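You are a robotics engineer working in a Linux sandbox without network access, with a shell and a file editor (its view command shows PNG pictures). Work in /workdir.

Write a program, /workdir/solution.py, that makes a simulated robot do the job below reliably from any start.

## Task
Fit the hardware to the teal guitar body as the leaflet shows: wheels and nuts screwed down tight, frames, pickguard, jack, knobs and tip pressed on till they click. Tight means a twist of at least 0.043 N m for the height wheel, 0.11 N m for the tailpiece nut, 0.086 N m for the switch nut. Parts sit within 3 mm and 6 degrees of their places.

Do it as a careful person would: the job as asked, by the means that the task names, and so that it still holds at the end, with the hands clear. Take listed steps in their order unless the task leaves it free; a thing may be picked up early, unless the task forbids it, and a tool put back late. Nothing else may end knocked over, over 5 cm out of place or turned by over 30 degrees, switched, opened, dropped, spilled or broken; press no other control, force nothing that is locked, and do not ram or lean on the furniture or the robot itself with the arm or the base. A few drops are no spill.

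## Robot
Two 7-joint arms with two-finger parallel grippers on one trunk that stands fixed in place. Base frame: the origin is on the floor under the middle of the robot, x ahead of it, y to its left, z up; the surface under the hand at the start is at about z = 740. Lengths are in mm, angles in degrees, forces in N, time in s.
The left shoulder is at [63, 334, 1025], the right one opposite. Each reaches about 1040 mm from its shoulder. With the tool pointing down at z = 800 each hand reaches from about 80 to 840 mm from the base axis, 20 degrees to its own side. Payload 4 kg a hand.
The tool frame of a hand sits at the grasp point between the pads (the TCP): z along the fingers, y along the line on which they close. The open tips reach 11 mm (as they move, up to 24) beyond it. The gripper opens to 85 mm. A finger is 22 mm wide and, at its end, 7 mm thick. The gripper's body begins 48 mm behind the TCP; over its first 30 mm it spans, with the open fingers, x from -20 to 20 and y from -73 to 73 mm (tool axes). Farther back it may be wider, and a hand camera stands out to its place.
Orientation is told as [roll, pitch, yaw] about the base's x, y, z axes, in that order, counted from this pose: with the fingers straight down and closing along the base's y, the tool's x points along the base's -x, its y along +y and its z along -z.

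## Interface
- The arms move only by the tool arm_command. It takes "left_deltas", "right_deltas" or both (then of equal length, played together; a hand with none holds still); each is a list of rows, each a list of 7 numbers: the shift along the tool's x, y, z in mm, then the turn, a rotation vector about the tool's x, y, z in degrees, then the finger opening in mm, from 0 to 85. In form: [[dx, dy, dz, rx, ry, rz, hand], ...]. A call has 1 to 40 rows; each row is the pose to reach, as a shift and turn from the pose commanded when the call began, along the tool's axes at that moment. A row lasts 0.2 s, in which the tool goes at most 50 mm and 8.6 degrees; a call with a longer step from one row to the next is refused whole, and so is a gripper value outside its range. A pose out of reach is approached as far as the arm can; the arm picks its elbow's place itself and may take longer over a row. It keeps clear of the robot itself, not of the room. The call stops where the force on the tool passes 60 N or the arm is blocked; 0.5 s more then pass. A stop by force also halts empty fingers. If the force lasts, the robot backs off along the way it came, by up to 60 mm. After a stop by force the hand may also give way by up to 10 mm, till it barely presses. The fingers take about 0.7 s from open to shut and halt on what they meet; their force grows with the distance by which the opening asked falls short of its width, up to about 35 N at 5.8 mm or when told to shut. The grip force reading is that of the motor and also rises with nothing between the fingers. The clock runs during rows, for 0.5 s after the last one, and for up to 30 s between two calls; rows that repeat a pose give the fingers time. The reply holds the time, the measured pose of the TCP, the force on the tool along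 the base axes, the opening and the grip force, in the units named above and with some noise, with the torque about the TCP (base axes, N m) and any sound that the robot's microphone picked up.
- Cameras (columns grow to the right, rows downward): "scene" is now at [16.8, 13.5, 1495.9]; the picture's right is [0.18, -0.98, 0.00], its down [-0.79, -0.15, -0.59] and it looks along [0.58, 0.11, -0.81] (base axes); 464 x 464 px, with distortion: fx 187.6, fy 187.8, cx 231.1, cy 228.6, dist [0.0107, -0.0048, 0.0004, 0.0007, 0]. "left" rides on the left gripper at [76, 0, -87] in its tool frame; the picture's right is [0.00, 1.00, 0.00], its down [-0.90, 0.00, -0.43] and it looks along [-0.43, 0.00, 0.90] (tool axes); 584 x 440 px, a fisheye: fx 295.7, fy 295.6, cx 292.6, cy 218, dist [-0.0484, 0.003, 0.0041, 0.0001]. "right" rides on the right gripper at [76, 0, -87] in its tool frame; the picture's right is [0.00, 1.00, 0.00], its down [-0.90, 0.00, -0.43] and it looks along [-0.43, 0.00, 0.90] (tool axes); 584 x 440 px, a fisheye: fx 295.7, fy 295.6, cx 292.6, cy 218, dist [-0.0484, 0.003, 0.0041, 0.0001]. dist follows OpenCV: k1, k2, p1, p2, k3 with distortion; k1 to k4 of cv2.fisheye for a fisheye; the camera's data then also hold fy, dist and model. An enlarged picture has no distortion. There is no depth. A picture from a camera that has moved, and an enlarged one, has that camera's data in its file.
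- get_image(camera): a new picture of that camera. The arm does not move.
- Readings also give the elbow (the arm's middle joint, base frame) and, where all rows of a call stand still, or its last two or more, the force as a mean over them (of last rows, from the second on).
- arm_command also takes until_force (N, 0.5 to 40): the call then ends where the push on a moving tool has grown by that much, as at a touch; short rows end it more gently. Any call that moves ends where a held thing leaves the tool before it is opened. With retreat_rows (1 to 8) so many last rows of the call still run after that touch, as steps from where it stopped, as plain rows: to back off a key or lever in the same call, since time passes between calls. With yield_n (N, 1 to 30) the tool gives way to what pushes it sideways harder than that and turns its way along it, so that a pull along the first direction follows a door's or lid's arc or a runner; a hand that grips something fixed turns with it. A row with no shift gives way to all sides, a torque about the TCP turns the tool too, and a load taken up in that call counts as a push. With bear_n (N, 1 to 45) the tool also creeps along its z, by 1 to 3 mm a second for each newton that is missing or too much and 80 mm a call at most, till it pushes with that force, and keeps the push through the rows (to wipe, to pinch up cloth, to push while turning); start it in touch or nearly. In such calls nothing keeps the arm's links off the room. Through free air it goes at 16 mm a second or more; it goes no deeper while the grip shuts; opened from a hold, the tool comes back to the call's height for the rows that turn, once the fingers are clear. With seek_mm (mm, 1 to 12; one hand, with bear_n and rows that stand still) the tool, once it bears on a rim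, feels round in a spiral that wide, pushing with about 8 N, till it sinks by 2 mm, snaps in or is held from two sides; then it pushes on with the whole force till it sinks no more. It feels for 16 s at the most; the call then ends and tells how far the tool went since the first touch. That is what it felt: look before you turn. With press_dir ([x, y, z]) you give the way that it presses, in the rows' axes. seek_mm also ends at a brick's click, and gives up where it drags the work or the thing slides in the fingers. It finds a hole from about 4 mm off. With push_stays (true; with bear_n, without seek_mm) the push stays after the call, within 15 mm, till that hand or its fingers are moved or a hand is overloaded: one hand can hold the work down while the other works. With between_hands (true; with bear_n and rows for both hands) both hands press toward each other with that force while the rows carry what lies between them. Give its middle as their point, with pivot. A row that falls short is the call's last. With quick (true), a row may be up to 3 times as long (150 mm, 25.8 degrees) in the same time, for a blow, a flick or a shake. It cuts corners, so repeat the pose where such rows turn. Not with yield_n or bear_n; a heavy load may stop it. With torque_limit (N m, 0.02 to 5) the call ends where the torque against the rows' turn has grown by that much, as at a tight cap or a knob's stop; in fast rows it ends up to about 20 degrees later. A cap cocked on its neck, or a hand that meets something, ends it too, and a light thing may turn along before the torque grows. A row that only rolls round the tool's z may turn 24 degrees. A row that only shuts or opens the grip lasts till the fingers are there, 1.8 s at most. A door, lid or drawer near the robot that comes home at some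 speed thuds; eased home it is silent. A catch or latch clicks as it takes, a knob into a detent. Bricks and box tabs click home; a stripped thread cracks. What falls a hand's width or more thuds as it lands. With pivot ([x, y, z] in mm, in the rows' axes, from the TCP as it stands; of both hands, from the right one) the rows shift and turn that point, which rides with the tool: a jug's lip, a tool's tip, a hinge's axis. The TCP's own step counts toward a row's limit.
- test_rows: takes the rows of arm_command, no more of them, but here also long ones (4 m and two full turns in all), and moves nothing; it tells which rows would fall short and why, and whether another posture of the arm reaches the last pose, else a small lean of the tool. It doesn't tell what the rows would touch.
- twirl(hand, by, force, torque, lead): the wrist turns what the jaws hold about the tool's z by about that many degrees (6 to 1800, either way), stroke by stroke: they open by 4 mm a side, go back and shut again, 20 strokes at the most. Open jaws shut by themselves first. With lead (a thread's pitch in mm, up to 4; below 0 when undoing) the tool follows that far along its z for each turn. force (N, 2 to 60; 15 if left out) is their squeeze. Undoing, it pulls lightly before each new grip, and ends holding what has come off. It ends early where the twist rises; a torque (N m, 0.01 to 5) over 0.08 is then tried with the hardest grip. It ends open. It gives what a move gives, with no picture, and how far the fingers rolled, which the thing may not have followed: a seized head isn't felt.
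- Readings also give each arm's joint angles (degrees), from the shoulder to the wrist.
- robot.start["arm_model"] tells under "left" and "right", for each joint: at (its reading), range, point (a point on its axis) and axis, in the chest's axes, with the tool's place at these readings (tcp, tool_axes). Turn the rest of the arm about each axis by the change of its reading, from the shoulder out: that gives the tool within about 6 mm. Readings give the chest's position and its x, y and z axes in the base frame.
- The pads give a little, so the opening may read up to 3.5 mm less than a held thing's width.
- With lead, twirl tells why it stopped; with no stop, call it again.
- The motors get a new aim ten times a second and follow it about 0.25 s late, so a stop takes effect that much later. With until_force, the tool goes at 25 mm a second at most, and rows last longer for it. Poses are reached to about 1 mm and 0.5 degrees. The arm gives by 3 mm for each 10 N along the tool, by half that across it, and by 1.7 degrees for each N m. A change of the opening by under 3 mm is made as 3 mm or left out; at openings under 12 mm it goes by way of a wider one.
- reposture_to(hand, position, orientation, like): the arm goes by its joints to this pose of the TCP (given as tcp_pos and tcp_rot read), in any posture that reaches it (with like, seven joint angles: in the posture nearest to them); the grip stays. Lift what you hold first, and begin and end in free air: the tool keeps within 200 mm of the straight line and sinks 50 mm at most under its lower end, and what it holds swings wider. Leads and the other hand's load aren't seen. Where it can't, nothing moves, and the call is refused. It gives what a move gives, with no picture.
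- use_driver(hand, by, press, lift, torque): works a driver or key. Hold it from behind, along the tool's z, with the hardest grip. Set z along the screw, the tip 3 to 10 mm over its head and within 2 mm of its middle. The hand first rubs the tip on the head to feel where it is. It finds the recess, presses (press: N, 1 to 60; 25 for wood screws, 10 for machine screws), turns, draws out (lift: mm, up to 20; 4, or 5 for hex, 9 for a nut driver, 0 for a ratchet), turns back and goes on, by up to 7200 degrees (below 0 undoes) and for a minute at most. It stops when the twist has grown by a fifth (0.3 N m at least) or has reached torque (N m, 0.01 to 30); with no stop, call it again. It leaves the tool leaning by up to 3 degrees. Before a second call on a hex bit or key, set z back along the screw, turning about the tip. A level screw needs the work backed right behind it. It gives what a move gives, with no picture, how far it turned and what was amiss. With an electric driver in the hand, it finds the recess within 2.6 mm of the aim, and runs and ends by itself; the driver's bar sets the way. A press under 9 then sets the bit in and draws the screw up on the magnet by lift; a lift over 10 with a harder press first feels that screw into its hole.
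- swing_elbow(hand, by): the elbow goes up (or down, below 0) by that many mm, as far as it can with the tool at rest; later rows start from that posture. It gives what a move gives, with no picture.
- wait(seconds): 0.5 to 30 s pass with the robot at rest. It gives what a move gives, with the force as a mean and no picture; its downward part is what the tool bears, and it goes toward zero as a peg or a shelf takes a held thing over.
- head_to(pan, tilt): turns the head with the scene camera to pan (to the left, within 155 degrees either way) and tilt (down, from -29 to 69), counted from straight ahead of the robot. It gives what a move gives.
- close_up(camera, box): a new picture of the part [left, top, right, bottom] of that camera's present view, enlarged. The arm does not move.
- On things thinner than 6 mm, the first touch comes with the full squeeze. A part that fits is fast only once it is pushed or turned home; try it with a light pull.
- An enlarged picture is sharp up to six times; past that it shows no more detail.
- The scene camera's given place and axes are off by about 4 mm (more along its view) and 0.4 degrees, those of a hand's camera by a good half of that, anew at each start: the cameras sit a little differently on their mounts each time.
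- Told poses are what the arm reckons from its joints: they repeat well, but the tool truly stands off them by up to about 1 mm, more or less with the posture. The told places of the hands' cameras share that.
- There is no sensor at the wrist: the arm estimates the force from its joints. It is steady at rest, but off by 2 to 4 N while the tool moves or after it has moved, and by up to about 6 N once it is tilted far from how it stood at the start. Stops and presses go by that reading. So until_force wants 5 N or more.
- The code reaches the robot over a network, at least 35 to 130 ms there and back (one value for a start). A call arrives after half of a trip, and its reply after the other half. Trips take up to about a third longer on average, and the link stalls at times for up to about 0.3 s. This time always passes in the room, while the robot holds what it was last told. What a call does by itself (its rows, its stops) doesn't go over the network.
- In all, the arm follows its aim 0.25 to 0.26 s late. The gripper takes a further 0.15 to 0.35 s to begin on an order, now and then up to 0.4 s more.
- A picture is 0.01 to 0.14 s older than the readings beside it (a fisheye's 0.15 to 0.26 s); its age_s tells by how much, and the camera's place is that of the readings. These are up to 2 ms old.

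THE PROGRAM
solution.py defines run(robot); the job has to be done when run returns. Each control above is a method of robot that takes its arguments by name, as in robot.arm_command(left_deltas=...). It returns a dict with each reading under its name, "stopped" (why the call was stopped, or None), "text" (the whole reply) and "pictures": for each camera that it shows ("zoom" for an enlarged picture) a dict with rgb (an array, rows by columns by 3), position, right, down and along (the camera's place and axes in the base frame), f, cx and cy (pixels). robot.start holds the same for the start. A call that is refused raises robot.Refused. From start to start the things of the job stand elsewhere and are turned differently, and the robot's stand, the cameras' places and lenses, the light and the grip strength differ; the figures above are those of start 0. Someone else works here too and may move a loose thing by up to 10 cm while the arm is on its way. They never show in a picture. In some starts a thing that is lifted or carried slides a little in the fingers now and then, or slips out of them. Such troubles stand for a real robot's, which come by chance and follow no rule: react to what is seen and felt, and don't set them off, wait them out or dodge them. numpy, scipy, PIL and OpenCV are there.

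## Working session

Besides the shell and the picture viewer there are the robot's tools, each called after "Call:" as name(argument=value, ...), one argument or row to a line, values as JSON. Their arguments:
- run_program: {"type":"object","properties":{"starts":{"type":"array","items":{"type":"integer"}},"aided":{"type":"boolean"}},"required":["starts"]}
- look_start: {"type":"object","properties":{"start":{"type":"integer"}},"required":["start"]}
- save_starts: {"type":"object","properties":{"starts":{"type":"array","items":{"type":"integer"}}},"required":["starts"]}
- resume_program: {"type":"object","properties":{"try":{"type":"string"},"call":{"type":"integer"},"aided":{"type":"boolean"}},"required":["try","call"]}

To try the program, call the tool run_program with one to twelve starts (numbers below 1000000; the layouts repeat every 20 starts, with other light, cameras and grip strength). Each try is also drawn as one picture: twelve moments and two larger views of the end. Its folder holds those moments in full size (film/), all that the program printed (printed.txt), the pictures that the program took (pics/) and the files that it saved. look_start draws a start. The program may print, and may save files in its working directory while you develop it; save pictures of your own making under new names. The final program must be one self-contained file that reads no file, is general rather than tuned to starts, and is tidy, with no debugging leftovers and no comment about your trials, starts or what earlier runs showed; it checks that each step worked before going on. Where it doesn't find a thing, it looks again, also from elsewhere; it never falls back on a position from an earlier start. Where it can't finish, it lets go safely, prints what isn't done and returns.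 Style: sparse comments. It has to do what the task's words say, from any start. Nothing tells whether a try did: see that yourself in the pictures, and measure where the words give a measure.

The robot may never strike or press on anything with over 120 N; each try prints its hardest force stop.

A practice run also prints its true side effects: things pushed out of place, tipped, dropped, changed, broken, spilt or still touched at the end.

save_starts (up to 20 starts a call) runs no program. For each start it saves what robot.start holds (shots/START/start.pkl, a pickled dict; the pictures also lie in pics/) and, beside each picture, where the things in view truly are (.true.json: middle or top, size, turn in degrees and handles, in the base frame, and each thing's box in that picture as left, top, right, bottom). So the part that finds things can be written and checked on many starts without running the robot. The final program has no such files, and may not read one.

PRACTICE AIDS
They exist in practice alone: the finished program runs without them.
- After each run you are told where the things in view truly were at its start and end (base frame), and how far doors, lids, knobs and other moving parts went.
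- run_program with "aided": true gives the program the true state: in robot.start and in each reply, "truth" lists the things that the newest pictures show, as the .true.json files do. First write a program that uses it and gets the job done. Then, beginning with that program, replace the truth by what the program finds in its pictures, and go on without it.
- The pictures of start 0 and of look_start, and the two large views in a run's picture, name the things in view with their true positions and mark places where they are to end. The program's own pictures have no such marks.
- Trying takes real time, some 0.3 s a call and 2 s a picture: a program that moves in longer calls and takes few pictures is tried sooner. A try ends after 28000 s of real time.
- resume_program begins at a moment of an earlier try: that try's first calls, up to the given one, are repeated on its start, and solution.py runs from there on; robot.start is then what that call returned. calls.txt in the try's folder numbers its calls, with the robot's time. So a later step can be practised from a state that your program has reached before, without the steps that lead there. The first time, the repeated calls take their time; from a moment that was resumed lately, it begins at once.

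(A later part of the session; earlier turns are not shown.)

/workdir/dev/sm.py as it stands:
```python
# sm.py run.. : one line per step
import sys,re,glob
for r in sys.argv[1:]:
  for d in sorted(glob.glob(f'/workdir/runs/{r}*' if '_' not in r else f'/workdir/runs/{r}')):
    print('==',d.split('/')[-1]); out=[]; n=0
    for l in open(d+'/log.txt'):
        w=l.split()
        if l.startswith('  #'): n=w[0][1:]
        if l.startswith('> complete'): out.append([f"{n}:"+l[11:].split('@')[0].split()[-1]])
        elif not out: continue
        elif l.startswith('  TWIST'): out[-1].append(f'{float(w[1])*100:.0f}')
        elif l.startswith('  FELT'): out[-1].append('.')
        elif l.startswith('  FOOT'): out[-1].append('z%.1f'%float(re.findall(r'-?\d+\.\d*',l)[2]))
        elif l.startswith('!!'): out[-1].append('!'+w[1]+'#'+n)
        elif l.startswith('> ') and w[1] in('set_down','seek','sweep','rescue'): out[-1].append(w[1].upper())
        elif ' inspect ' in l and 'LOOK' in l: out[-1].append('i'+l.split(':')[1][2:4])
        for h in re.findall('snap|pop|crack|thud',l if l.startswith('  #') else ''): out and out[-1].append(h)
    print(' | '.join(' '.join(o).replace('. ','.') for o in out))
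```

```bash
cd /workdir; python3 dev/sm.py 023
```

```text
== 023_start11
84:tailpiece .z3.6 i79 | 105:wheel .z4.5 2 2 7 4 17 13 10 18 i79 | 147:wheel .z4.1 5 3 5 20 21 11 9 19 i80 | 189:bridge ..z12.0 i84 | 211:nut .z17.0 12 10 6 8 10 16 20 12 i82 | 258:nut .z17.5 13 15 6 17 i80 | 296:pickup .z-12.3 i80 | 315:pickup .z-12.0 i84 | 334:pickguard .z7.0 snap i84 | 358:frame .....z2.3 snap i84 | 393:frame .z1.1 snap i83 | 416:jack SET_DOWN z-0.3 .z-7.0 snap i81 | 455:plate ...z1.8 i83 | 480:knob .z4.0 snap i74 | 503:knob ...z4.0 snap i73 | 532:knob ...z4.3 snap i72 | 561:knob .z4.2 snap i73 | 584:ring .z1.6 i82 | 604:nut .z7.9 -14 1 -1 -2 15 17 8 10 i74 | 649:tip .z18.4 !press#672 !press#679 !press#686 !press#693
== 023_start13
85:tailpiece .z3.3 i81 | 107:wheel .z3.8 -0 -3 9 21 i79 | 140:wheel ...............!insert#199 ...............!insert#251 ...............!insert#303 ........z5.0 1 1 7 19 i78 | 350:bridge .z10.2 i82 | 369:nut .z16.2 2 -0 -8 0 4 -6 -1 -2 23 15 14 17 i79 | 427:nut .z16.4 -2 4 1 -2 18 6 10 29 i77 | 475:pickup .z-11.8 i83 | 496:pickup .z-12.1 i84 | 517:pickguard .z7.5 snap i87 | 541:frame ...z1.1 snap i85 | 570:frame .z1.2 snap i84 | 593:jack ....z-4.0 snap i32 i31 !inspect#630 i26 i26 !inspect#643 i26 i26 !inspect#656 i26 i27 !inspect#669 | 674:plate !insert#687 .z2.6 i80 | 699:knob .z3.7 snap i75 | 722:knob .......z3.4 snap i73 | 763:knob ...z5.0 snap i71 | 792:knob .z3.8 snap i71 | 815:ring .z1.3 i80 | 835:nut .z8.4 1 12 -17 -6 -7 9 15 34 i75 | 879:tip .z19.6 snap i72
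== 023_start14
85:tailpiece .z3.0 i82 | 107:wheel .z4.4 -9 8 19 8 i81 | 140:wheel .z4.2 6 12 4 16 i80 | 173:bridge .z10.6 i84 | 192:nut .z16.7 -7 8 -22 1 3 -10 1 4 17 10 0 11 i80 | 249:nut .z16.6 -1 1 11 -9 1 0 6 14 4 18 2 4 0 25 8 16 i82 | 314:pickup .z-12.1 i82 | 333:pickup .z-11.9 i83 | 354:pickguard .z7.2 snap i84 | 377:frame ...z1.0 snap i83 | 406:frame .z1.1 snap i81 | 429:jack .......z-3.8 snap i80 | 472:plate ..z2.5 i80 | 495:knob ........z3.7 snap i72 | 539:knob .z3.5 snap i71 | 562:knob .z4.0 snap i72 | 585:knob .z3.7 snap i72 | 608:ring ...z2.2 i78 | 634:nut .z8.1 2 -1 -1 0 -1 15 15 4 i72 | 679:tip .z19.5 snap i71
== 023_start21
78:tailpiece .z2.9 i80 | 99:wheel .z4.3 6 0 1 7 6 24 13 2 i76 | 142:wheel .z4.2 -0 3 9 23 i76 | 175:bridge .z10.4 i82 | 194:nut .z16.8 0 -2 -6 6 9 19 3 3 i81 | 242:nut .z16.6 -0 -2 0 -8 22 15 -0 33 i78 | 290:pickup .z-11.8 i75 | 309:pickup .z-12.0 i82 | 329:pickguard .z7.1 snap i83 | 352:frame .z1.4 snap i83 | 375:frame .z1.4 snap i82 | 399:jack SET_DOWN z-4.0 .z-4.4 !press#438 !press#445 !press#452 !press#459 | 460:plate ..z2.3 i79 | 482:knob ...............!insert#541 .z6.4 snap i74 | 557:knob .z4.5 snap i72 | 580:knob .z3.7 snap i70 | 603:knob .z3.9 snap i69 | 626:ring .z3.5 i79 | 646:nut .z8.0 -7 1 1 -0 9 25 10 3 i72 | 691:tip .z19.8 snap i73
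== 023_start3
86:tailpiece .z3.1 i81 | 106:wheel .z4.2 3 1 5 13 13 27 9 18 i80 | 148:wheel .z4.2 5 7 20 11 i78 | 181:bridge .z10.3 i81 | 200:nut .z16.8 27 12 -1 22 i78 | 238:nut SEEK !pick#244 SWEEP .z16.2 6 18 11 8 i80 | 307:pickup .z-12.1 i81 | 329:pickup !pick#332 !pick#333 !pick#334 !pick#335 | 336:pickguard .z7.5 snap i86 | 358:frame .z1.4 snap i84 | 381:frame .z1.3 snap i82 | 404:jack .z-3.8 snap i76 | 431:plate .z2.0 i83 | 451:knob .z3.7 snap i67 | 474:knob ...............!insert#533 ..............z6.3 snap i73 | 588:knob ...z3.9 snap i73 | 617:knob ........z3.7 snap i73 | 664:ring ...z4.4 i81 | 689:nut .z7.8 -1 1 1 -0 33 -5 9 9 i75 | 734:tip !pick#738 !pick#739 !pick#740 !pick#741
== 023_start4
85:tailpiece .z2.6 i78 | 107:wheel .z4.6 1 2 5 23 20 30 5 19 i79 | 149:wheel .z4.2 1 3 18 14 i78 | 182:bridge .z10.4 i82 | 201:nut .z16.9 -3 -2 4 -1 8 7 17 5 i78 | 249:nut .z16.9 -4 -2 -2 0 8 14 5 14 i77 | 297:pickup .z-12.1 i81 | 318:pickup .z-11.8 i82 | 339:pickguard .z7.5 snap i83 | 363:frame ..z1.4 snap i84 | 389:frame .z1.3 snap i79 | 412:jack .z-4.1 snap i76 | 440:plate .....z2.1 i81 | 471:knob .z4.0 snap i67 | 494:knob !insert#503 SEEK SEEK !pick#513 !insert#525 SEEK SEEK !pick#537 | 543:knob SEEK !pick#548 ...z4.0 snap i69 | 579:knob SWEEP SEEK !pick#616 SEEK !pick#625 SEEK !pick#634 SEEK !pick#643 | 648:ring ...z1.6 i78 | 672:nut .z8.0 -3 4 -3 -2 16 17 12 8 i75 | 717:tip .z19.6 !press#740 !press#747 !press#754 snap i73
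== 023_start6
86:tailpiece .z3.2 i80 | 107:wheel .z4.1 3 6 5 19 i81 | 140:wheel ..z4.3 -1 3 5 6 10 19 3 9 i80 | 186:bridge !pick#194 SEEK !pick#200 .z10.3 i82 | 220:nut .z16.4 -1 19 5 4 3 9 3 4 3 22 14 4 i80 | 276:nut .z16.4 12 2 12 -8 22 2 20 2 i77 | 323:pickup .z-11.4 i79 | 344:pickup .z-12.2 i85 | 363:pickguard .z7.6 snap i84 | 386:frame ...z1.1 snap i83 | 415:frame ...z1.2 snap i82 | 444:jack .z-4.3 snap i79 | 474:plate .z2.3 i76 | 494:knob ..z4.2 snap i76 | 520:knob ..z3.8 snap i76 | 546:knob ....z6.4 snap i76 | 578:knob .......z3.5 snap i75 | 619:ring .z3.6 i83 | 640:nut .z8.5 -9 -27 -21 -1 15 -0 38 24 i74 | 685:tip .z19.9 !press#708 snap i72
== 023_start8
80:tailpiece .z2.8 i76 | 101:wheel .z4.5 4 7 22 13 i78 | 134:wheel .z4.4 5 4 19 10 i76 | 167:bridge !pick#175 SEEK !pick#181 .z10.4 i79 | 201:nut .z16.4 -1 -3 1 2 2 8 17 6 i79 | 249:nut .z16.7 -2 1 -3 4 10 8 15 9 i77 | 297:pickup .z-11.8 i73 | 318:pickup .z-11.9 i80 | 337:pickguard ..z7.2 snap i79 | 363:frame ..z0.9 snap i80 | 389:frame .z1.4 snap i77 | 412:jack !insert#421 SEEK SWEEP SWEEP SWEEP SWEEP SWEEP SWEEP SWEEP SWEEP SWEEP !complete#622 | 624:plate ......z3.1 i78 | 658:knob .z3.8 snap i72 | 681:knob ....z5.1 snap i73 | 713:knob ...z3.9 snap i71 | 742:knob !insert#751 SEEK SEEK !pick#761 SEEK !pick#768 SEEK !pick#775 | 778:ring ...z2.5 i75 | 802:nut !insert#815 .z7.9 -1 1 -2 -3 24 15 7 24 i68 | 853:tip .z19.4 snap i70
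```

```bash
cd /workdir; ls; ls dev
```

```text
__pycache__
dev
pics
runs
shots
solution.py
start0
M_left.pkl
M_right.pkl
ba.py
ba2.py
base.py
bodies.pkl
bodyfind.py
cal0.pkl
cl.sh
dbg.py
dims.py
e1.py
e2.py
e3.py
e4.py
e5.py
e6.py
e7.py
e8.py
ed.py
fake.py
hook.py
lg.sh
mk.sh
p1_vision.py
p2_models.py
p3_arm.py
p4_bench.py
p5_job.py
q7.py
rec.py
rz.py
sm.py
t.py
t2.py
t3.py
tc.sh
truth0.pkl
vw.py
x1.py
x2.py
```

```bash
cd /workdir/dev; wc p*.py; cat p2_models.py
```

```text
  351  1891 16069 p1_vision.py
  209  1417 10247 p2_models.py
  199  1137  9863 p3_arm.py
  180  1095  9804 p4_bench.py
  439  2453 22149 p5_job.py
 1378  7993 68132 total
# ---------------------------------------------------------------- the kit
# A part's frame sits at the middle of its foot, x along its length. The body's frame sits on its
# top face between the bridge posts, y toward the tail. A hand's frame has z up and the camera behind.

TABLE = 740.0
BODY_HEIGHT = 47.0
OUTLINE = np.array([
    (-114, 169), (-134, 153), (-143, 139), (-151, 117), (-154, 91), (-154, 53), (-150, 22), (-125, -57),
    (-124, -89), (-127, -155), (-125, -174), (-120, -188), (-112, -198), (-105, -200), (-69, -190),
    (-49, -190), (-42, -196), (-37, -208), (-30, -215), (28, -216), (43, -207), (63, -207), (102, -227),
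    (114, -226), (126, -211), (131, -188), (127, -137), (116, -81), (116, -54), (122, -27), (148, 43),
    (152, 74), (148, 113), (137, 139), (126, 153), (106, 168), (75, 181), (52, 185), (20, 187),
    (-54, 185), (-89, 179)], float)
GUARD_OUTLINE = np.array([(59.7, 11.7), (48.4, 25.1), (20.1, 28.1), (-36.2, 21.6), (-57.4, 10.4), (-64.2, -7),
                          (-60, -26.8), (61.7, -26.8)])
POSTS = [(-37, 0), (37, 0)]
STUDS = [(-41, 50), (41, 50)]
SHAFTS = [(-103, 9.5 + 44 * k) for k in range(4)]
CAVITIES = [(0, -50), (0, -136)]
GUARD_PINS = [(-78, -67), (-78, -142)]
JACK_HOLE = (75, 128)
SWITCH = (88, -147)
HOLLOWS = [*(oblong(69, 37, 0, at) for at in CAVITIES), oblong(56, 50, 0, (0, -193)), circle(7, JACK_HOLE)]
MAT = oblong(350, 468, 0, (0, -16))
LEAFLET_BASE = oblong(193, 420, 0, (96.5, 0))
LEAFLET_SLOPE = pose([0, 0, 8], axes=turn([0, -60, 0]))
GAPE = 12.0  # how much wider than a part the fingers open
DETOUR = 16.0  # the cost of having to set a part down and take it anew


def body_shape():
    shape = Shape().rim(circle(7.15, JACK_HOLE), 0)
    for spots, collar, shoulder, bevel, radius, top, taper in (
            (POSTS, 6, 2, 0.5, 2, 25, 1.5), (STUDS, 8, 3, 0.5, 4, 19, 1.5),
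            (GUARD_PINS, 6, 6, 0.4, 2, 11, 1), ([SWITCH], 6, 10, 0.9, 2, 24, 1)):
        for at in spots:
            shape.drum(collar, 0, shoulder - 1.3 * bevel, at).rim(circle(collar - bevel, at), shoulder)
            shape.drum(radius, shoulder, top - taper, at).rim(circle(radius - 1, at), top)
    for at in SHAFTS:
        shape.drum(3, 0, 13, at).rim(circle(2, at), 14)
    for at in CAVITIES:
        shape.rim(oblong(69.1, 37.1, 0, at), 0)
    for side in (-28, 28):
        shape.line([side, -170, 0], [side, -208, 0], 14)
    return shape.line([-25, -168, 0], [25, -168, 0], 18)


def leaflet_shape():
    sheet = Shape().rim(oblong(297, 420, 0, (148.5, 0)), 0)
    for x in (93.5, 180, 266):
        sheet.line([x, -195, 0], [x, 195, 0], 30)
    for y in (-99, 0, 99):
        sheet.line([10, y, 0], [262, y, 0], 24)
    return Shape().join(sheet, LEAFLET_SLOPE)


def tailpiece_shape():
    shape = Shape().slab(oblong(103.6, 19.8, 9.9), 0, 4.8).block(oblong(58, 17.5, 2), 4.8, 14.5)
    for x in (-41, 41):
        shape.rim(circle(4.4, (x, 0)), 4.9)
    return shape.rim(oblong(58.6, 17.6, 2), 14)


def bridge_shape():
    shape = Shape().slab(oblong(88, 14.6, 7.3), 0, 9.7)
    for x in (-37, 37):
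        shape.rim(circle(2.5, (x, 0)), 9.9)
    for k in range(6):
        saddle = oblong(8.2, 2.4, 0, ((k - 2.5) * 10.3, 0))
        shape.block(saddle, 9.7, 13.5).rim(saddle, 13.5)
    return shape


def pickup_shape():
    shape = Shape().slab(oblong(65.6, 35.4, 3), 0, 1.5)
    for y in (-9, 9):
        coil = oblong(68, 17.6, 8.8, (0, y))
        shape.block(coil, 1.5, 25).rim(coil, 24.9)
        for k in range(6):
            shape.rim(circle(2.2, ((k - 2.5) * 10.2, y)), 25.3)
    return shape


def frame_shape():
    shape = Shape()
    for z in (0, 7.7):
        shape.rim(oblong(89, 45.7, 3), z).rim(oblong(69.8, 37.4), z)
    for side in (-1, 1):
        shape.block(oblong(87, 4.2, 0, (0, side * 20.8)), 0, 7.7).block(oblong(9.6, 44, 0, (side * 39.7, 0)), 0, 7.7)
    return shape


def holed(outline, thickness, radius, holes):
    shape = Shape().slab(outline, 0, thickness)
    for x in holes:
        shape.rim(circle(radius, (x, 0)), thickness)
    return shape


def tip_depth(opening):
    return 24.1 - 57 * (1 - np.sqrt(1 - ((opening - 12) / 114) ** 2))


def gripper_shape(opening):
    shape, tip = Shape(), -tip_depth(opening)
    for side in (-1, 1):
        pad, seam, back = (side * (opening / 2 + out) for out in (0, 1.55, 6.6))
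        shape.line([-11, seam, tip + 3.3], [-11, back - side, tip + 3.3], 16)
        shape.line([-11, seam, tip + 37.2], [-11, back - side, tip + 37.2], 8)
        shape.line([-11, back, tip + 5], [-11, back, tip + 35], 16)
        shape.line([-11, seam, tip + 5], [-11, seam, tip + 35], 16)
        shape.line([10.9, pad, tip + 5], [10.9, pad, tip + 25], 12)
        shape.line([-7, pad, tip], [7, pad, tip], 10)
        shape.block(oblong(22, 7, 0, (0, pad + side * 3.5)), tip, tip + 38)
        shape.block(oblong(16, 15, 0, (0, pad + side * 7.5)), tip + 6, tip + 38)
        shape.block(oblong(40, 30, 0, (0, pad + side * 15)), tip + 36, 50)
    return shape.block(oblong(36, 140), 52, 80)


class Kind:
    def __init__(self, name, shape, width, height, period, grip, stand=0.0, holds=(), tint=None, match=0.55, thumbs=0,
                 ledge=1.0):
        self.name, self.shape, self.width, self.height = name, shape, width, height
        self.period = period  # the turn after which it looks the same, 0 if round
        self.grip = grip  # height of the fingertips over its foot
        self.ledge = ledge - stand  # the fingertips' corners stay above this
        self.stand = stand  # height of the stand that it comes on
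        self.holds = holds or [(0, 0, width)]  # place along it, turn of the hand, width
        self.tint = tint or (lambda light, red, yellow: True)
        self.match = match  # the least score of its edges in a close look
        self.thumbs = thumbs  # the opening of the fingers that press it
        self.skin = shape.skin()
        self.radius = norm(self.skin[:, :2]).max()
        self.hull = cv2.convexHull(np.float32(self.skin[:, :2]))[:, 0].astype(float)
        self.outline = shape.only(lambda point: not period or depth_in(self.hull, point) < 2)
        self.grain = max(0.1, (self.radius + 12) / 260)

    @functools.cache
    def grasps(self):
        """Ways to hold it as (cost, hand frame, width), the upright ones first."""
        found = []
        for along, yaw, width in self.holds:
            for spin, pitch, roll in itertools.product(range(0, 360, 180 if self.period else 15), range(-39, 40, 3),
                                                       range(-9, 10, 3) if self.period else [0]):
                droop = np.sin(np.radians([abs(pitch), abs(roll)])) @ [11, width / 2 + 7]
                tips = pose([along, 0, max(self.grip, self.ledge + droop)], yaw + spin)
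                hand = tips @ pose(axes=turn([roll, 0, 0]) @ turn([0, pitch, 0])) @ pose([0, 0, tip_depth(width)])
                found.append((abs(pitch) + abs(roll) * (3 if self.stand else 25) + yaw / 15, hand, width))
        return sorted(found, key=lambda grasp: grasp[0])


class Site:
    """Where a part goes. Its foot passes the height entry, slides on to caught and ends at seat."""

    def __init__(self, kind, at, entry, caught, seat, yaw=0, clicks=False, pitch=0.0, twist=0.0, squeeze=0.0):
        self.kind, self.at, self.yaw = kind, at, yaw
        self.entry, self.caught, self.seat = entry, caught, seat
        self.clicks, self.pitch, self.twist, self.squeeze = clicks, pitch, twist, squeeze

    def frame(self, height):
        return pose([*self.at, height], self.yaw)


BODY_SKIN = np.vstack([at_height(spread(OUTLINE, 8), 0), body_shape().skin()])
LEAFLET_SKIN = np.array([(x, y, min(10 + 1.74 * x, 268)) for x, y in spread(LEAFLET_BASE, 12)])


def chrome(light, red, yellow):
    return yellow < 0.55


TAILPIECE = Kind("tailpiece", tailpiece_shape(), 20, 16, 180, 1.5, match=0.45)
BRIDGE = Kind("bridge", bridge_shape(), 15, 14, 180, 2, match=0.47)
PICKUP = Kind("pickup", pickup_shape(), 36, 25.5, 180, 15, holds=[(0, 0, 36), (0, 90, 68)])
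FRAME = Kind("pickup frame", frame_shape(), 46, 8, 180, 2, holds=[(0, 0, 46), (-39.7, 90, 10), (39.7, 90, 10)],
             match=0.5, thumbs=39)
PLATE = Kind("control plate", holed(oblong(166, 32, 16), 2, 3.3, (-66, -22, 22, 66)), 32, 2, 180, -2, 12)
GUARD = Kind("pickguard", holed(GUARD_OUTLINE, 2.8, 2.3, (-37.5, 37.5)), 54, 3, 360, -3, 12, [(10, 0, 55)],
             thumbs=12)
RING = Kind("switch ring", holed(circle(16.6), 1.8, 6.4, [0]), 33, 2, 0, -2, 12)
WHEEL = Kind("height wheel", Shape().drum(8.4, 0, 7.8).rim(circle(2.3), 8), 17, 8, 0, 1.5, match=0.58)
NUT = Kind("tailpiece nut", Shape().drum(8.85, 0, 10).drum(7.1, 12.9, 13), 18, 14, 0, 3, tint=chrome, match=0.48)
KNOB = Kind("knob", Shape().drum(9.4, 0, 15).block(circle(5), 15, 18.5), 19, 19, 0, 4,
            tint=lambda light, red, yellow: yellow > 0.55)
SWITCH_NUT = Kind("switch nut", Shape().drum(9.35, 0, 7.8).rim(circle(6.3), 8), 19, 8, 0, 1.5, tint=chrome, match=0.5)
TIP = Kind("switch tip", Shape().drum(5.5, 0, 14).rim(circle(4), 17).block(circle(4), 14, 17), 11, 18, 0, 5,
           tint=lambda light, red, yellow: red > 0.52 and yellow > 0.6, match=0.5)
JACK = Kind("jack", Shape().drum(6.8, 0, 11).drum(12.3, 11, 13).drum(7.8, 13, 21.6).rim(circle(3.3), 21.6),
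            16, 22, 0, 15, tint=chrome, match=0.5, ledge=13.3)

STEPS = [
    Site(TAILPIECE, (0, 50), 19, 3, 3),
    *(Site(WHEEL, at, 25, 4.2, 2, pitch=0.7, twist=0.043, squeeze=4) for at in POSTS),
    Site(BRIDGE, (0, 0), 25, 10, 10),
    *(Site(NUT, at, 19, 16.5, 8.5, pitch=1.25, twist=0.11, squeeze=8) for at in STUDS),
    Site(PICKUP, CAVITIES[0], 0, -12, -12),
    Site(PICKUP, CAVITIES[1], 0, -12, -12),
    Site(GUARD, np.mean(GUARD_PINS, 0), 11, 7.5, 6, yaw=90, clicks=True),
    *(Site(FRAME, at, 13.5, 1.6, 0, clicks=True) for at in CAVITIES),
    Site(JACK, JACK_HOLE, 0, -5, -11, clicks=True),
    Site(PLATE, np.mean(SHAFTS, 0), 15, 3, 0, yaw=90),
    *(Site(KNOB, at, 15, 4.2, 3, clicks=True) for at in SHAFTS),
    Site(RING, SWITCH, 24, 3, 0),
    Site(SWITCH_NUT, SWITCH, 24, 7.8, 2, pitch=1.0, twist=0.086, squeeze=8),
    Site(TIP, SWITCH, 24, 19.6, 15.5, clicks=True),
]
KINDS = list(dict.fromkeys(site.kind for site in STEPS))
```

```bash
cd /workdir/dev; cat p1_vision.py
```

```text
"""Fits the hardware to the teal guitar body, step by step as the leaflet shows."""
import functools
import itertools
import re

import cv2
import numpy as np
from scipy.spatial.transform import Rotation

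# ---------------------------------------------------------------- geometry

FLIP = np.diag([-1.0, 1.0, -1.0])
UP = np.array([0.0, 0.0, 1.0])


def turn(vector):
    return Rotation.from_rotvec(vector, degrees=True).as_matrix()


def turn_of(matrix):
    return Rotation.from_matrix(matrix[:3, :3]).as_rotvec(degrees=True)


def pose(place=(0, 0, 0), yaw=0.0, axes=None):
    result = np.eye(4)
    result[:3, :3] = turn([0, 0, yaw]) if axes is None else axes
    result[:3, 3] = place
    return result


def inverse(frame):
    return pose(-frame[:3, :3].T @ frame[:3, 3], axes=frame[:3, :3].T)


def carry(frame, points):
    return np.asarray(points, float) @ frame[:3, :3].T + frame[:3, 3]


def raised(frame, by):
    return pose([0, 0, by]) @ frame


def yaw_of(frame):
    return np.degrees(np.arctan2(frame[1, 0] - frame[0, 1], frame[0, 0] + frame[1, 1]))


def tilt_of(frame):
    return np.degrees(np.arccos(np.clip(frame[2, 2], -1, 1)))


def wrap(angle, period=360.0):
    return (angle + period / 2) % period - period / 2


def norm(vectors):
    return np.linalg.norm(vectors, axis=-1)


def unit(vectors):
    return vectors / (norm(vectors)[..., None] + 1e-12)


def heading(angle):
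    return np.stack([np.cos(np.radians(angle)), np.sin(np.radians(angle))], -1)


def at_height(points, z):
    points = np.asarray(points, float)
    return np.concatenate([points, np.full_like(points[..., :1], z)], -1)


def circle(radius, at=(0, 0)):
    return radius * heading(np.arange(0, 360, 7.5)) + at


def oblong(length, width, radius=0.0, at=(0, 0)):
    corners = np.array([[1, 1], [-1, 1], [-1, -1], [1, -1]]) * [length / 2 - radius, width / 2 - radius]
    if not radius:
        return corners + at
    return np.vstack([c + radius * heading(90 * i + np.linspace(1, 89, 8)) for i, c in enumerate(corners)]) + at


def depth_in(outline, point):
    return cv2.pointPolygonTest(np.float32(outline), (float(point[0]), float(point[1])), True)


def grid(xs, ys):
    return np.array([(x, y) for x in xs for y in ys], float)


def spread(outline, gap):
    """Points along an outline and all over its inside."""
    inner = grid(*map(np.arange, outline.min(0), outline.max(0), (gap, gap)))
    sides = [np.linspace(a, b, int(norm(b - a) / gap) + 1, False) for a, b in zip(outline, np.roll(outline, -1, 0))]
    return np.vstack([*sides, inner[[depth_in(outline, point) > 0 for point in inner]]])


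class Shape:
    """Edges to look for, and the convex blocks that may hide edges."""

    def __init__(self):
        self.points, self.tangents = np.zeros((0, 3)), np.zeros((0, 3))
        self.blocks, self.barrels = [], []

    def add(self, points, tangents):
        self.points = np.vstack([self.points, points])
        self.tangents = np.vstack([self.tangents, np.broadcast_to(tangents, np.shape(points))])
        return self

    def line(self, a, b, count):
        return self.add(np.linspace(a, b, count), unit(np.subtract(b, a)))

    def rim(self, outline, z):
        sides = np.roll(outline, -1, 0) - outline
        ends = np.cumsum(norm(sides))
        count = int(np.clip(5 * np.sqrt(ends[-1]), 8, 160))
        along = (np.arange(count) + 0.5) * ends[-1] / count
        i = np.searchsorted(ends, along)
        points = outline[i] + sides[i] - unit(sides[i]) * (ends[i] - along)[:, None]
        return self.add(at_height(points, z), at_height(unit(sides[i]), 0))

    def block(self, outline, bottom, top):
        outline = outline[::max(1, len(outline) // 16)] if len(outline) > 32 else outline
        normals = unit(np.roll(outline, -1, 0) - outline) @ [[0, -1], [1, 0]]
        planes = np.vstack([at_height(normals, 0), UP, -UP])
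        limits = np.r_[(normals * outline).sum(1), top, -bottom] - 0.1
        corners = np.vstack([at_height(outline, bottom), at_height(outline, top)])
        self.blocks.append((planes, limits, corners))
        return self

    def slab(self, outline, bottom, top):
        return self.block(outline, bottom, top).rim(outline, bottom).rim(outline, top)

    def drum(self, radius, bottom, top, at=(0, 0)):
        if top - bottom > 3:
            self.barrels.append((np.array([[*at, bottom], [*at, top]], float), radius))
        return self.slab(circle(radius, at), bottom, top)

    def join(self, other, frame):
        axes, place = frame[:3, :3], frame[:3, 3]
        self.blocks += [(planes @ axes.T, limits + planes @ axes.T @ place, carry(frame, corners))
                        for planes, limits, corners in other.blocks]
        self.barrels += [(carry(frame, ends), radius) for ends, radius in other.barrels]
        return self.add(carry(frame, other.points), other.tangents @ axes.T)

    def only(self, wanted):
        shape, keep = Shape(), [wanted(point) for point in self.points]
        shape.blocks, shape.barrels = self.blocks, [barrel for barrel in self.barrels if wanted(barrel[0][0])]
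        return shape.add(self.points[keep], self.tangents[keep])

    def hides(self, points, eye):
        hidden = np.zeros(len(points), bool)
        rays = unit(eye - points)
        for planes, limits, corners in self.blocks:
            middle = corners.mean(0)
            near = np.flatnonzero(norm(np.cross(middle - points, rays)) < norm(corners - middle).max())
            rate = rays[near] @ planes.T
            crossing = (limits - points[near] @ planes.T) / np.where(abs(rate) < 1e-9, 1e-9, rate)
            enter = np.where(rate <= -1e-9, crossing, 0).max(1, initial=0)
            leave = np.where(rate > -1e-9, crossing, np.inf).min(1, initial=np.inf)
            hidden[near] |= (enter < leave) & (enter < norm(eye - points[near]))
        return hidden

    def edges(self, eye):
        points, tangents = [self.points], [self.tangents]
        for (foot, top), radius in self.barrels:
            axis = unit(top - foot)
            aside = np.cross(axis, eye - foot)
            if norm(aside) > 3 * radius:
                count, near = int(1.2 * norm(top - foot) * norm(aside) / norm(eye - foot)), radius / norm(aside)
                for side in (-1, 1):
                    out = radius * (side * np.sqrt(1 - near ** 2) * unit(aside) + near * np.cross(unit(aside), axis))
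                    points.append(np.linspace(foot + axis + out, top - axis + out, count))
                    tangents.append(np.tile(axis, (count, 1)))
        points, tangents = np.vstack(points), np.vstack(tangents)
        seen = ~self.hides(points, eye)
        return points[seen], tangents[seen]

    def corners(self):
        return np.vstack([block[2] for block in self.blocks])

    def skin(self):
        tops = [block[2][len(block[2]) // 2:] for block in self.blocks]
        return np.vstack([self.corners(), *(at_height(spread(top[:, :2], 5), top[0, 2]) for top in tops)])


# ---------------------------------------------------------------- pictures

def project(picture, camera, points):
    local = carry(inverse(camera), points)
    if picture.get("model") == "fisheye":
        off = norm(local[..., :2]) + 1e-9
        angle = np.arctan2(off, local[..., 2])
        bent = angle * np.polyval([*picture["dist"][::-1], 1], angle ** 2)
        flat = local[..., :2] * (bent / off)[..., None]
    else:
        flat = local[..., :2] / np.maximum(local[..., 2:], 1e-3)
    return flat * [picture["f"], picture.get("fy", picture["f"])] + [picture["cx"], picture["cy"]]


def told_camera(picture):
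    return pose(picture["position"], axes=np.array([picture[k] for k in ("right", "down", "along")]).T)


def patch(middle, half):
    return at_height(oblong(*np.broadcast_to(half, 2) * 2, 0, middle[:2]), middle[2])


def enlarge(robot, name, lens, camera, points):
    size = np.array(lens["rgb"].shape[1::-1])
    spots = project(lens, camera, points).clip(0, size)
    half = min(max(np.ptp(spots, axis=0).max() / 2, 44), size[1] / 2)
    middle = np.clip((spots.min(0) + spots.max(0)) / 2, half, size - half)
    box = [int(edge) for edge in (*(middle - half), *(middle + half))]
    return robot.close_up(camera=name, box=box)["pictures"]["zoom"]


class Plan:
    """A picture redrawn on a level plane: rows run along x, columns along y."""

    def __init__(self, picture, camera, middle, half, grain, blockers=()):
        self.eye, self.z, self.grain, self.blockers = camera[:3, 3], middle[2], float(grain), list(blockers)
        self.origin = np.subtract(middle[:2], half)
        rows, columns = (np.broadcast_to(half, 2) * 2 / grain).astype(int)
        rgb = picture["rgb"]
        shrink = norm(np.diff(project(picture, camera, [middle, np.add(middle, [0, grain, 0])]), axis=0))[0]
        if shrink > 1.3:
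            rgb = cv2.GaussianBlur(rgb, (0, 0), min(0.4 * shrink, 5))
        cells = np.moveaxis(np.mgrid[:rows, :columns], 0, -1)
        source = project(picture, camera, self.spot(cells)).clip(-9, 9999).astype(np.float32)
        self.rgb = cv2.remap(rgb, source, None, cv2.INTER_LINEAR, borderMode=cv2.BORDER_REPLICATE)
        self.valid = ((source > 2) & (source < np.array(rgb.shape[1::-1]) - 3)).all(-1)
        level = np.log(self.rgb.astype(np.float32) + 14)
        mix = np.float32([[0.33, 0.34, 0.33], [1.2, -1.2, 0], [0, 1.0, -1.0]])
        self.tone = cv2.GaussianBlur(cv2.transform(level, mix), (0, 0), 0.9)
        self.slopes = [cv2.Sobel(self.tone, -1, *order, scale=0.125) for order in ((0, 1), (1, 0))]
        self.maps = {}

    def spot(self, cells, z=None):
        points = at_height(self.origin + np.asarray(cells) * self.grain, self.z)
        return points if z is None else self.eye + (points - self.eye) * (z - self.eye[2]) / (self.z - self.eye[2])

    def cell(self, points):
        rays = points - self.eye
        return (self.eye[:2] + rays[..., :2] * (self.z - self.eye[2]) / rays[..., 2:] - self.origin) / self.grain

    def sample(self, image, cells):
        return cv2.remap(image, np.float32(cells[..., ::-1]), None, cv2.INTER_LINEAR)

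    def shows(self, points):
        cells = self.cell(points).round().astype(int)
        seen = ((cells >= 2) & (cells < np.array(self.valid.shape) - 2)).all(1)
        seen[seen] = self.valid[tuple(cells[seen].T)]
        for shape, frame in self.blockers:
            back = inverse(frame)
            seen &= ~shape.hides(carry(back, points), carry(back, self.eye))
        return seen

    def edges(self, shape, frame):
        points, tangents = shape.edges(carry(inverse(frame), self.eye))
        seen = self.shows(carry(frame, points))
        return points[seen], tangents[seen]

    def normals(self, frame, points, tangents):
        cells = self.cell(carry(frame, points))
        return cells, unit(self.cell(carry(frame, points + 0.1 * tangents)) - cells) @ [[0, -1], [1, 0]]

    def edge_maps(self, stride, pad):
        if (stride, pad) not in self.maps:
            a, b = self.slopes
            aa, ab, bb = (cv2.blur((p * q).sum(-1), (3, 3)) for p, q in ((a, a), (a, b), (b, b)))
            across = [np.sqrt(abs(c * c * aa + 2 * c * s * ab + s * s * bb))
                      for c, s in np.float32(heading(np.arange(8) * 22.5))]
            floor = 1.5 * np.median(across[0][self.valid]) if self.valid.any() else 0
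            kernel = np.ones((stride | 1, stride | 1), np.uint8)
            sharp = [np.maximum(across[k] - 0.7 * across[k - 4] - floor, 0) * self.valid for k in range(8)]
            self.maps[stride, pad] = np.array([np.pad(cv2.dilate(e / (e + 0.025), kernel), pad) for e in sharp])
        return self.maps[stride, pad]

    def scan(self, shape, frames, reach, step):
        """The (score, frame) pairs that match best among the frames, each shifted level by up to reach."""
        stride = max(1, round(step / self.grain))
        count = int(np.ceil(reach / self.grain / stride))
        pad = count * stride
        maps = self.edge_maps(stride, pad)
        totals, heights = np.zeros((len(frames), 2 * count + 1, 2 * count + 1), np.float32), np.full(len(frames), self.z)
        for n, frame in enumerate(frames):
            points, tangents = self.edges(shape, frame)
            if len(points) >= 12:
                cells, normals = self.normals(frame, points, tangents)
                ways = np.round(np.arctan2(normals[:, 1], normals[:, 0]) * 8 / np.pi).astype(int) % 8
                for way, (i, j) in zip(ways.tolist(), cells.round().astype(int).tolist()):
                    totals[n] += maps[way, i:i + 2 * pad + 1:stride, j:j + 2 * pad + 1:stride]
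                totals[n] /= len(points) + 3
                heights[n] = carry(frame, points)[:, 2].mean()
        best, found = totals.max(0), []
        peaks = np.argwhere(best >= cv2.dilate(best, np.ones((7, 7), np.uint8)))
        for i, j in peaks[np.argsort(-best[tuple(peaks.T)])[:3]]:
            n = totals[:, i, j].argmax()
            scale = stride * self.grain * (self.eye[2] - heights[n]) / (self.eye[2] - self.z)
            found.append((float(best[i, j]), pose([(i - count) * scale, (j - count) * scale, 0]) @ frames[n]))
        return found

    def nearest_edges(self, cells, normals, span):
        span = max(span / self.grain, 2.0)
        offsets = np.arange(-np.ceil(span) - 1, np.ceil(span) + 1.1, 0.5)
        across = 0
        for aside in (-1.5, 0, 1.5):
            line = (cells + aside * normals[:, ::-1] * [1, -1])[:, None] + offsets[:, None] * normals[:, None]
            across = across + sum(self.sample(self.slopes[k], line) * normals[:, k, None, None] for k in (0, 1)) / 3
        strength = norm(across)
        before, here, after = strength[:, :-2], strength[:, 1:-1], strength[:, 2:]
        clear = here ** 2 / (here ** 2 + 0.02 ** 2)
        merit = clear * here ** 0.3 * (here > before) * (here >= after) * np.exp(-(offsets[1:-1] / span) ** 2)
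        pick = (np.arange(len(cells)), merit.argmax(1))
        bend = np.minimum(before[pick] - 2 * here[pick] + after[pick], -1e-9)
        found = offsets[1:-1][pick[1]] + np.clip(0.25 * (before[pick] - after[pick]) / bend, -0.5, 0.5)
        return found * self.grain, clear[pick] * (merit[pick] > 0)


def fit(sights, frame, slack, spans=(1.5, 1.0, 0.6, 0.4, 0.3), about=(0, 0, 0), prior=None):
    """Moves the frame till the edges of each (plan, shape) lie on the picture's; gives (frame, support)."""
    pivot, unpivot = pose(about), pose(-np.array(about, float))
    prior = frame if prior is None else prior
    stiffness = np.diag(1 / np.maximum(slack, 1e-4) ** 2)
    edges = [(plan, *plan.edges(shape, frame)) for plan, shape in sights]
    edges = [edge for edge in edges if len(edge[1])]
    if sum(len(edge[1]) for edge in edges) < 10:
        return frame, 0.0
    for span in spans:
        rows, gaps, weights = [], [], []
        for plan, points, tangents in edges:
            cells, normals = plan.normals(frame, points, tangents)
            gap, weight = plan.nearest_edges(cells, normals, span)
            rate = np.stack([((plan.cell(carry(frame, points + 0.1 * axis)) - cells) * normals).sum(1)
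                             for axis in np.eye(3)], 1) * 10 * plan.grain
            rows.append(np.hstack([rate, np.radians(np.cross(points - about, rate))]))
            gaps.append(gap)
            weights.append(weight)
        rows, gaps, weights = np.vstack(rows), np.concatenate(gaps), np.concatenate(weights)
        strayed = unpivot @ inverse(prior) @ frame @ pivot
        strayed = np.r_[strayed[:3, 3], turn_of(strayed)]
        change = np.zeros(6)
        scale = max(0.4 * span, 0.6 * edges[0][0].grain)
        for _ in range(5):
            trust = weights / (1 + ((gaps - rows @ change) / scale) ** 2) ** 2 / 0.4 ** 2
            change = np.linalg.solve(rows.T * trust @ rows + stiffness, rows.T @ (trust * gaps) - stiffness @ strayed)
        frame = frame @ pivot @ pose(change[:3], axes=turn(change[3:])) @ unpivot
    return frame, float(np.mean(weights * (abs(gaps - rows @ change) < 2 * scale)))
```

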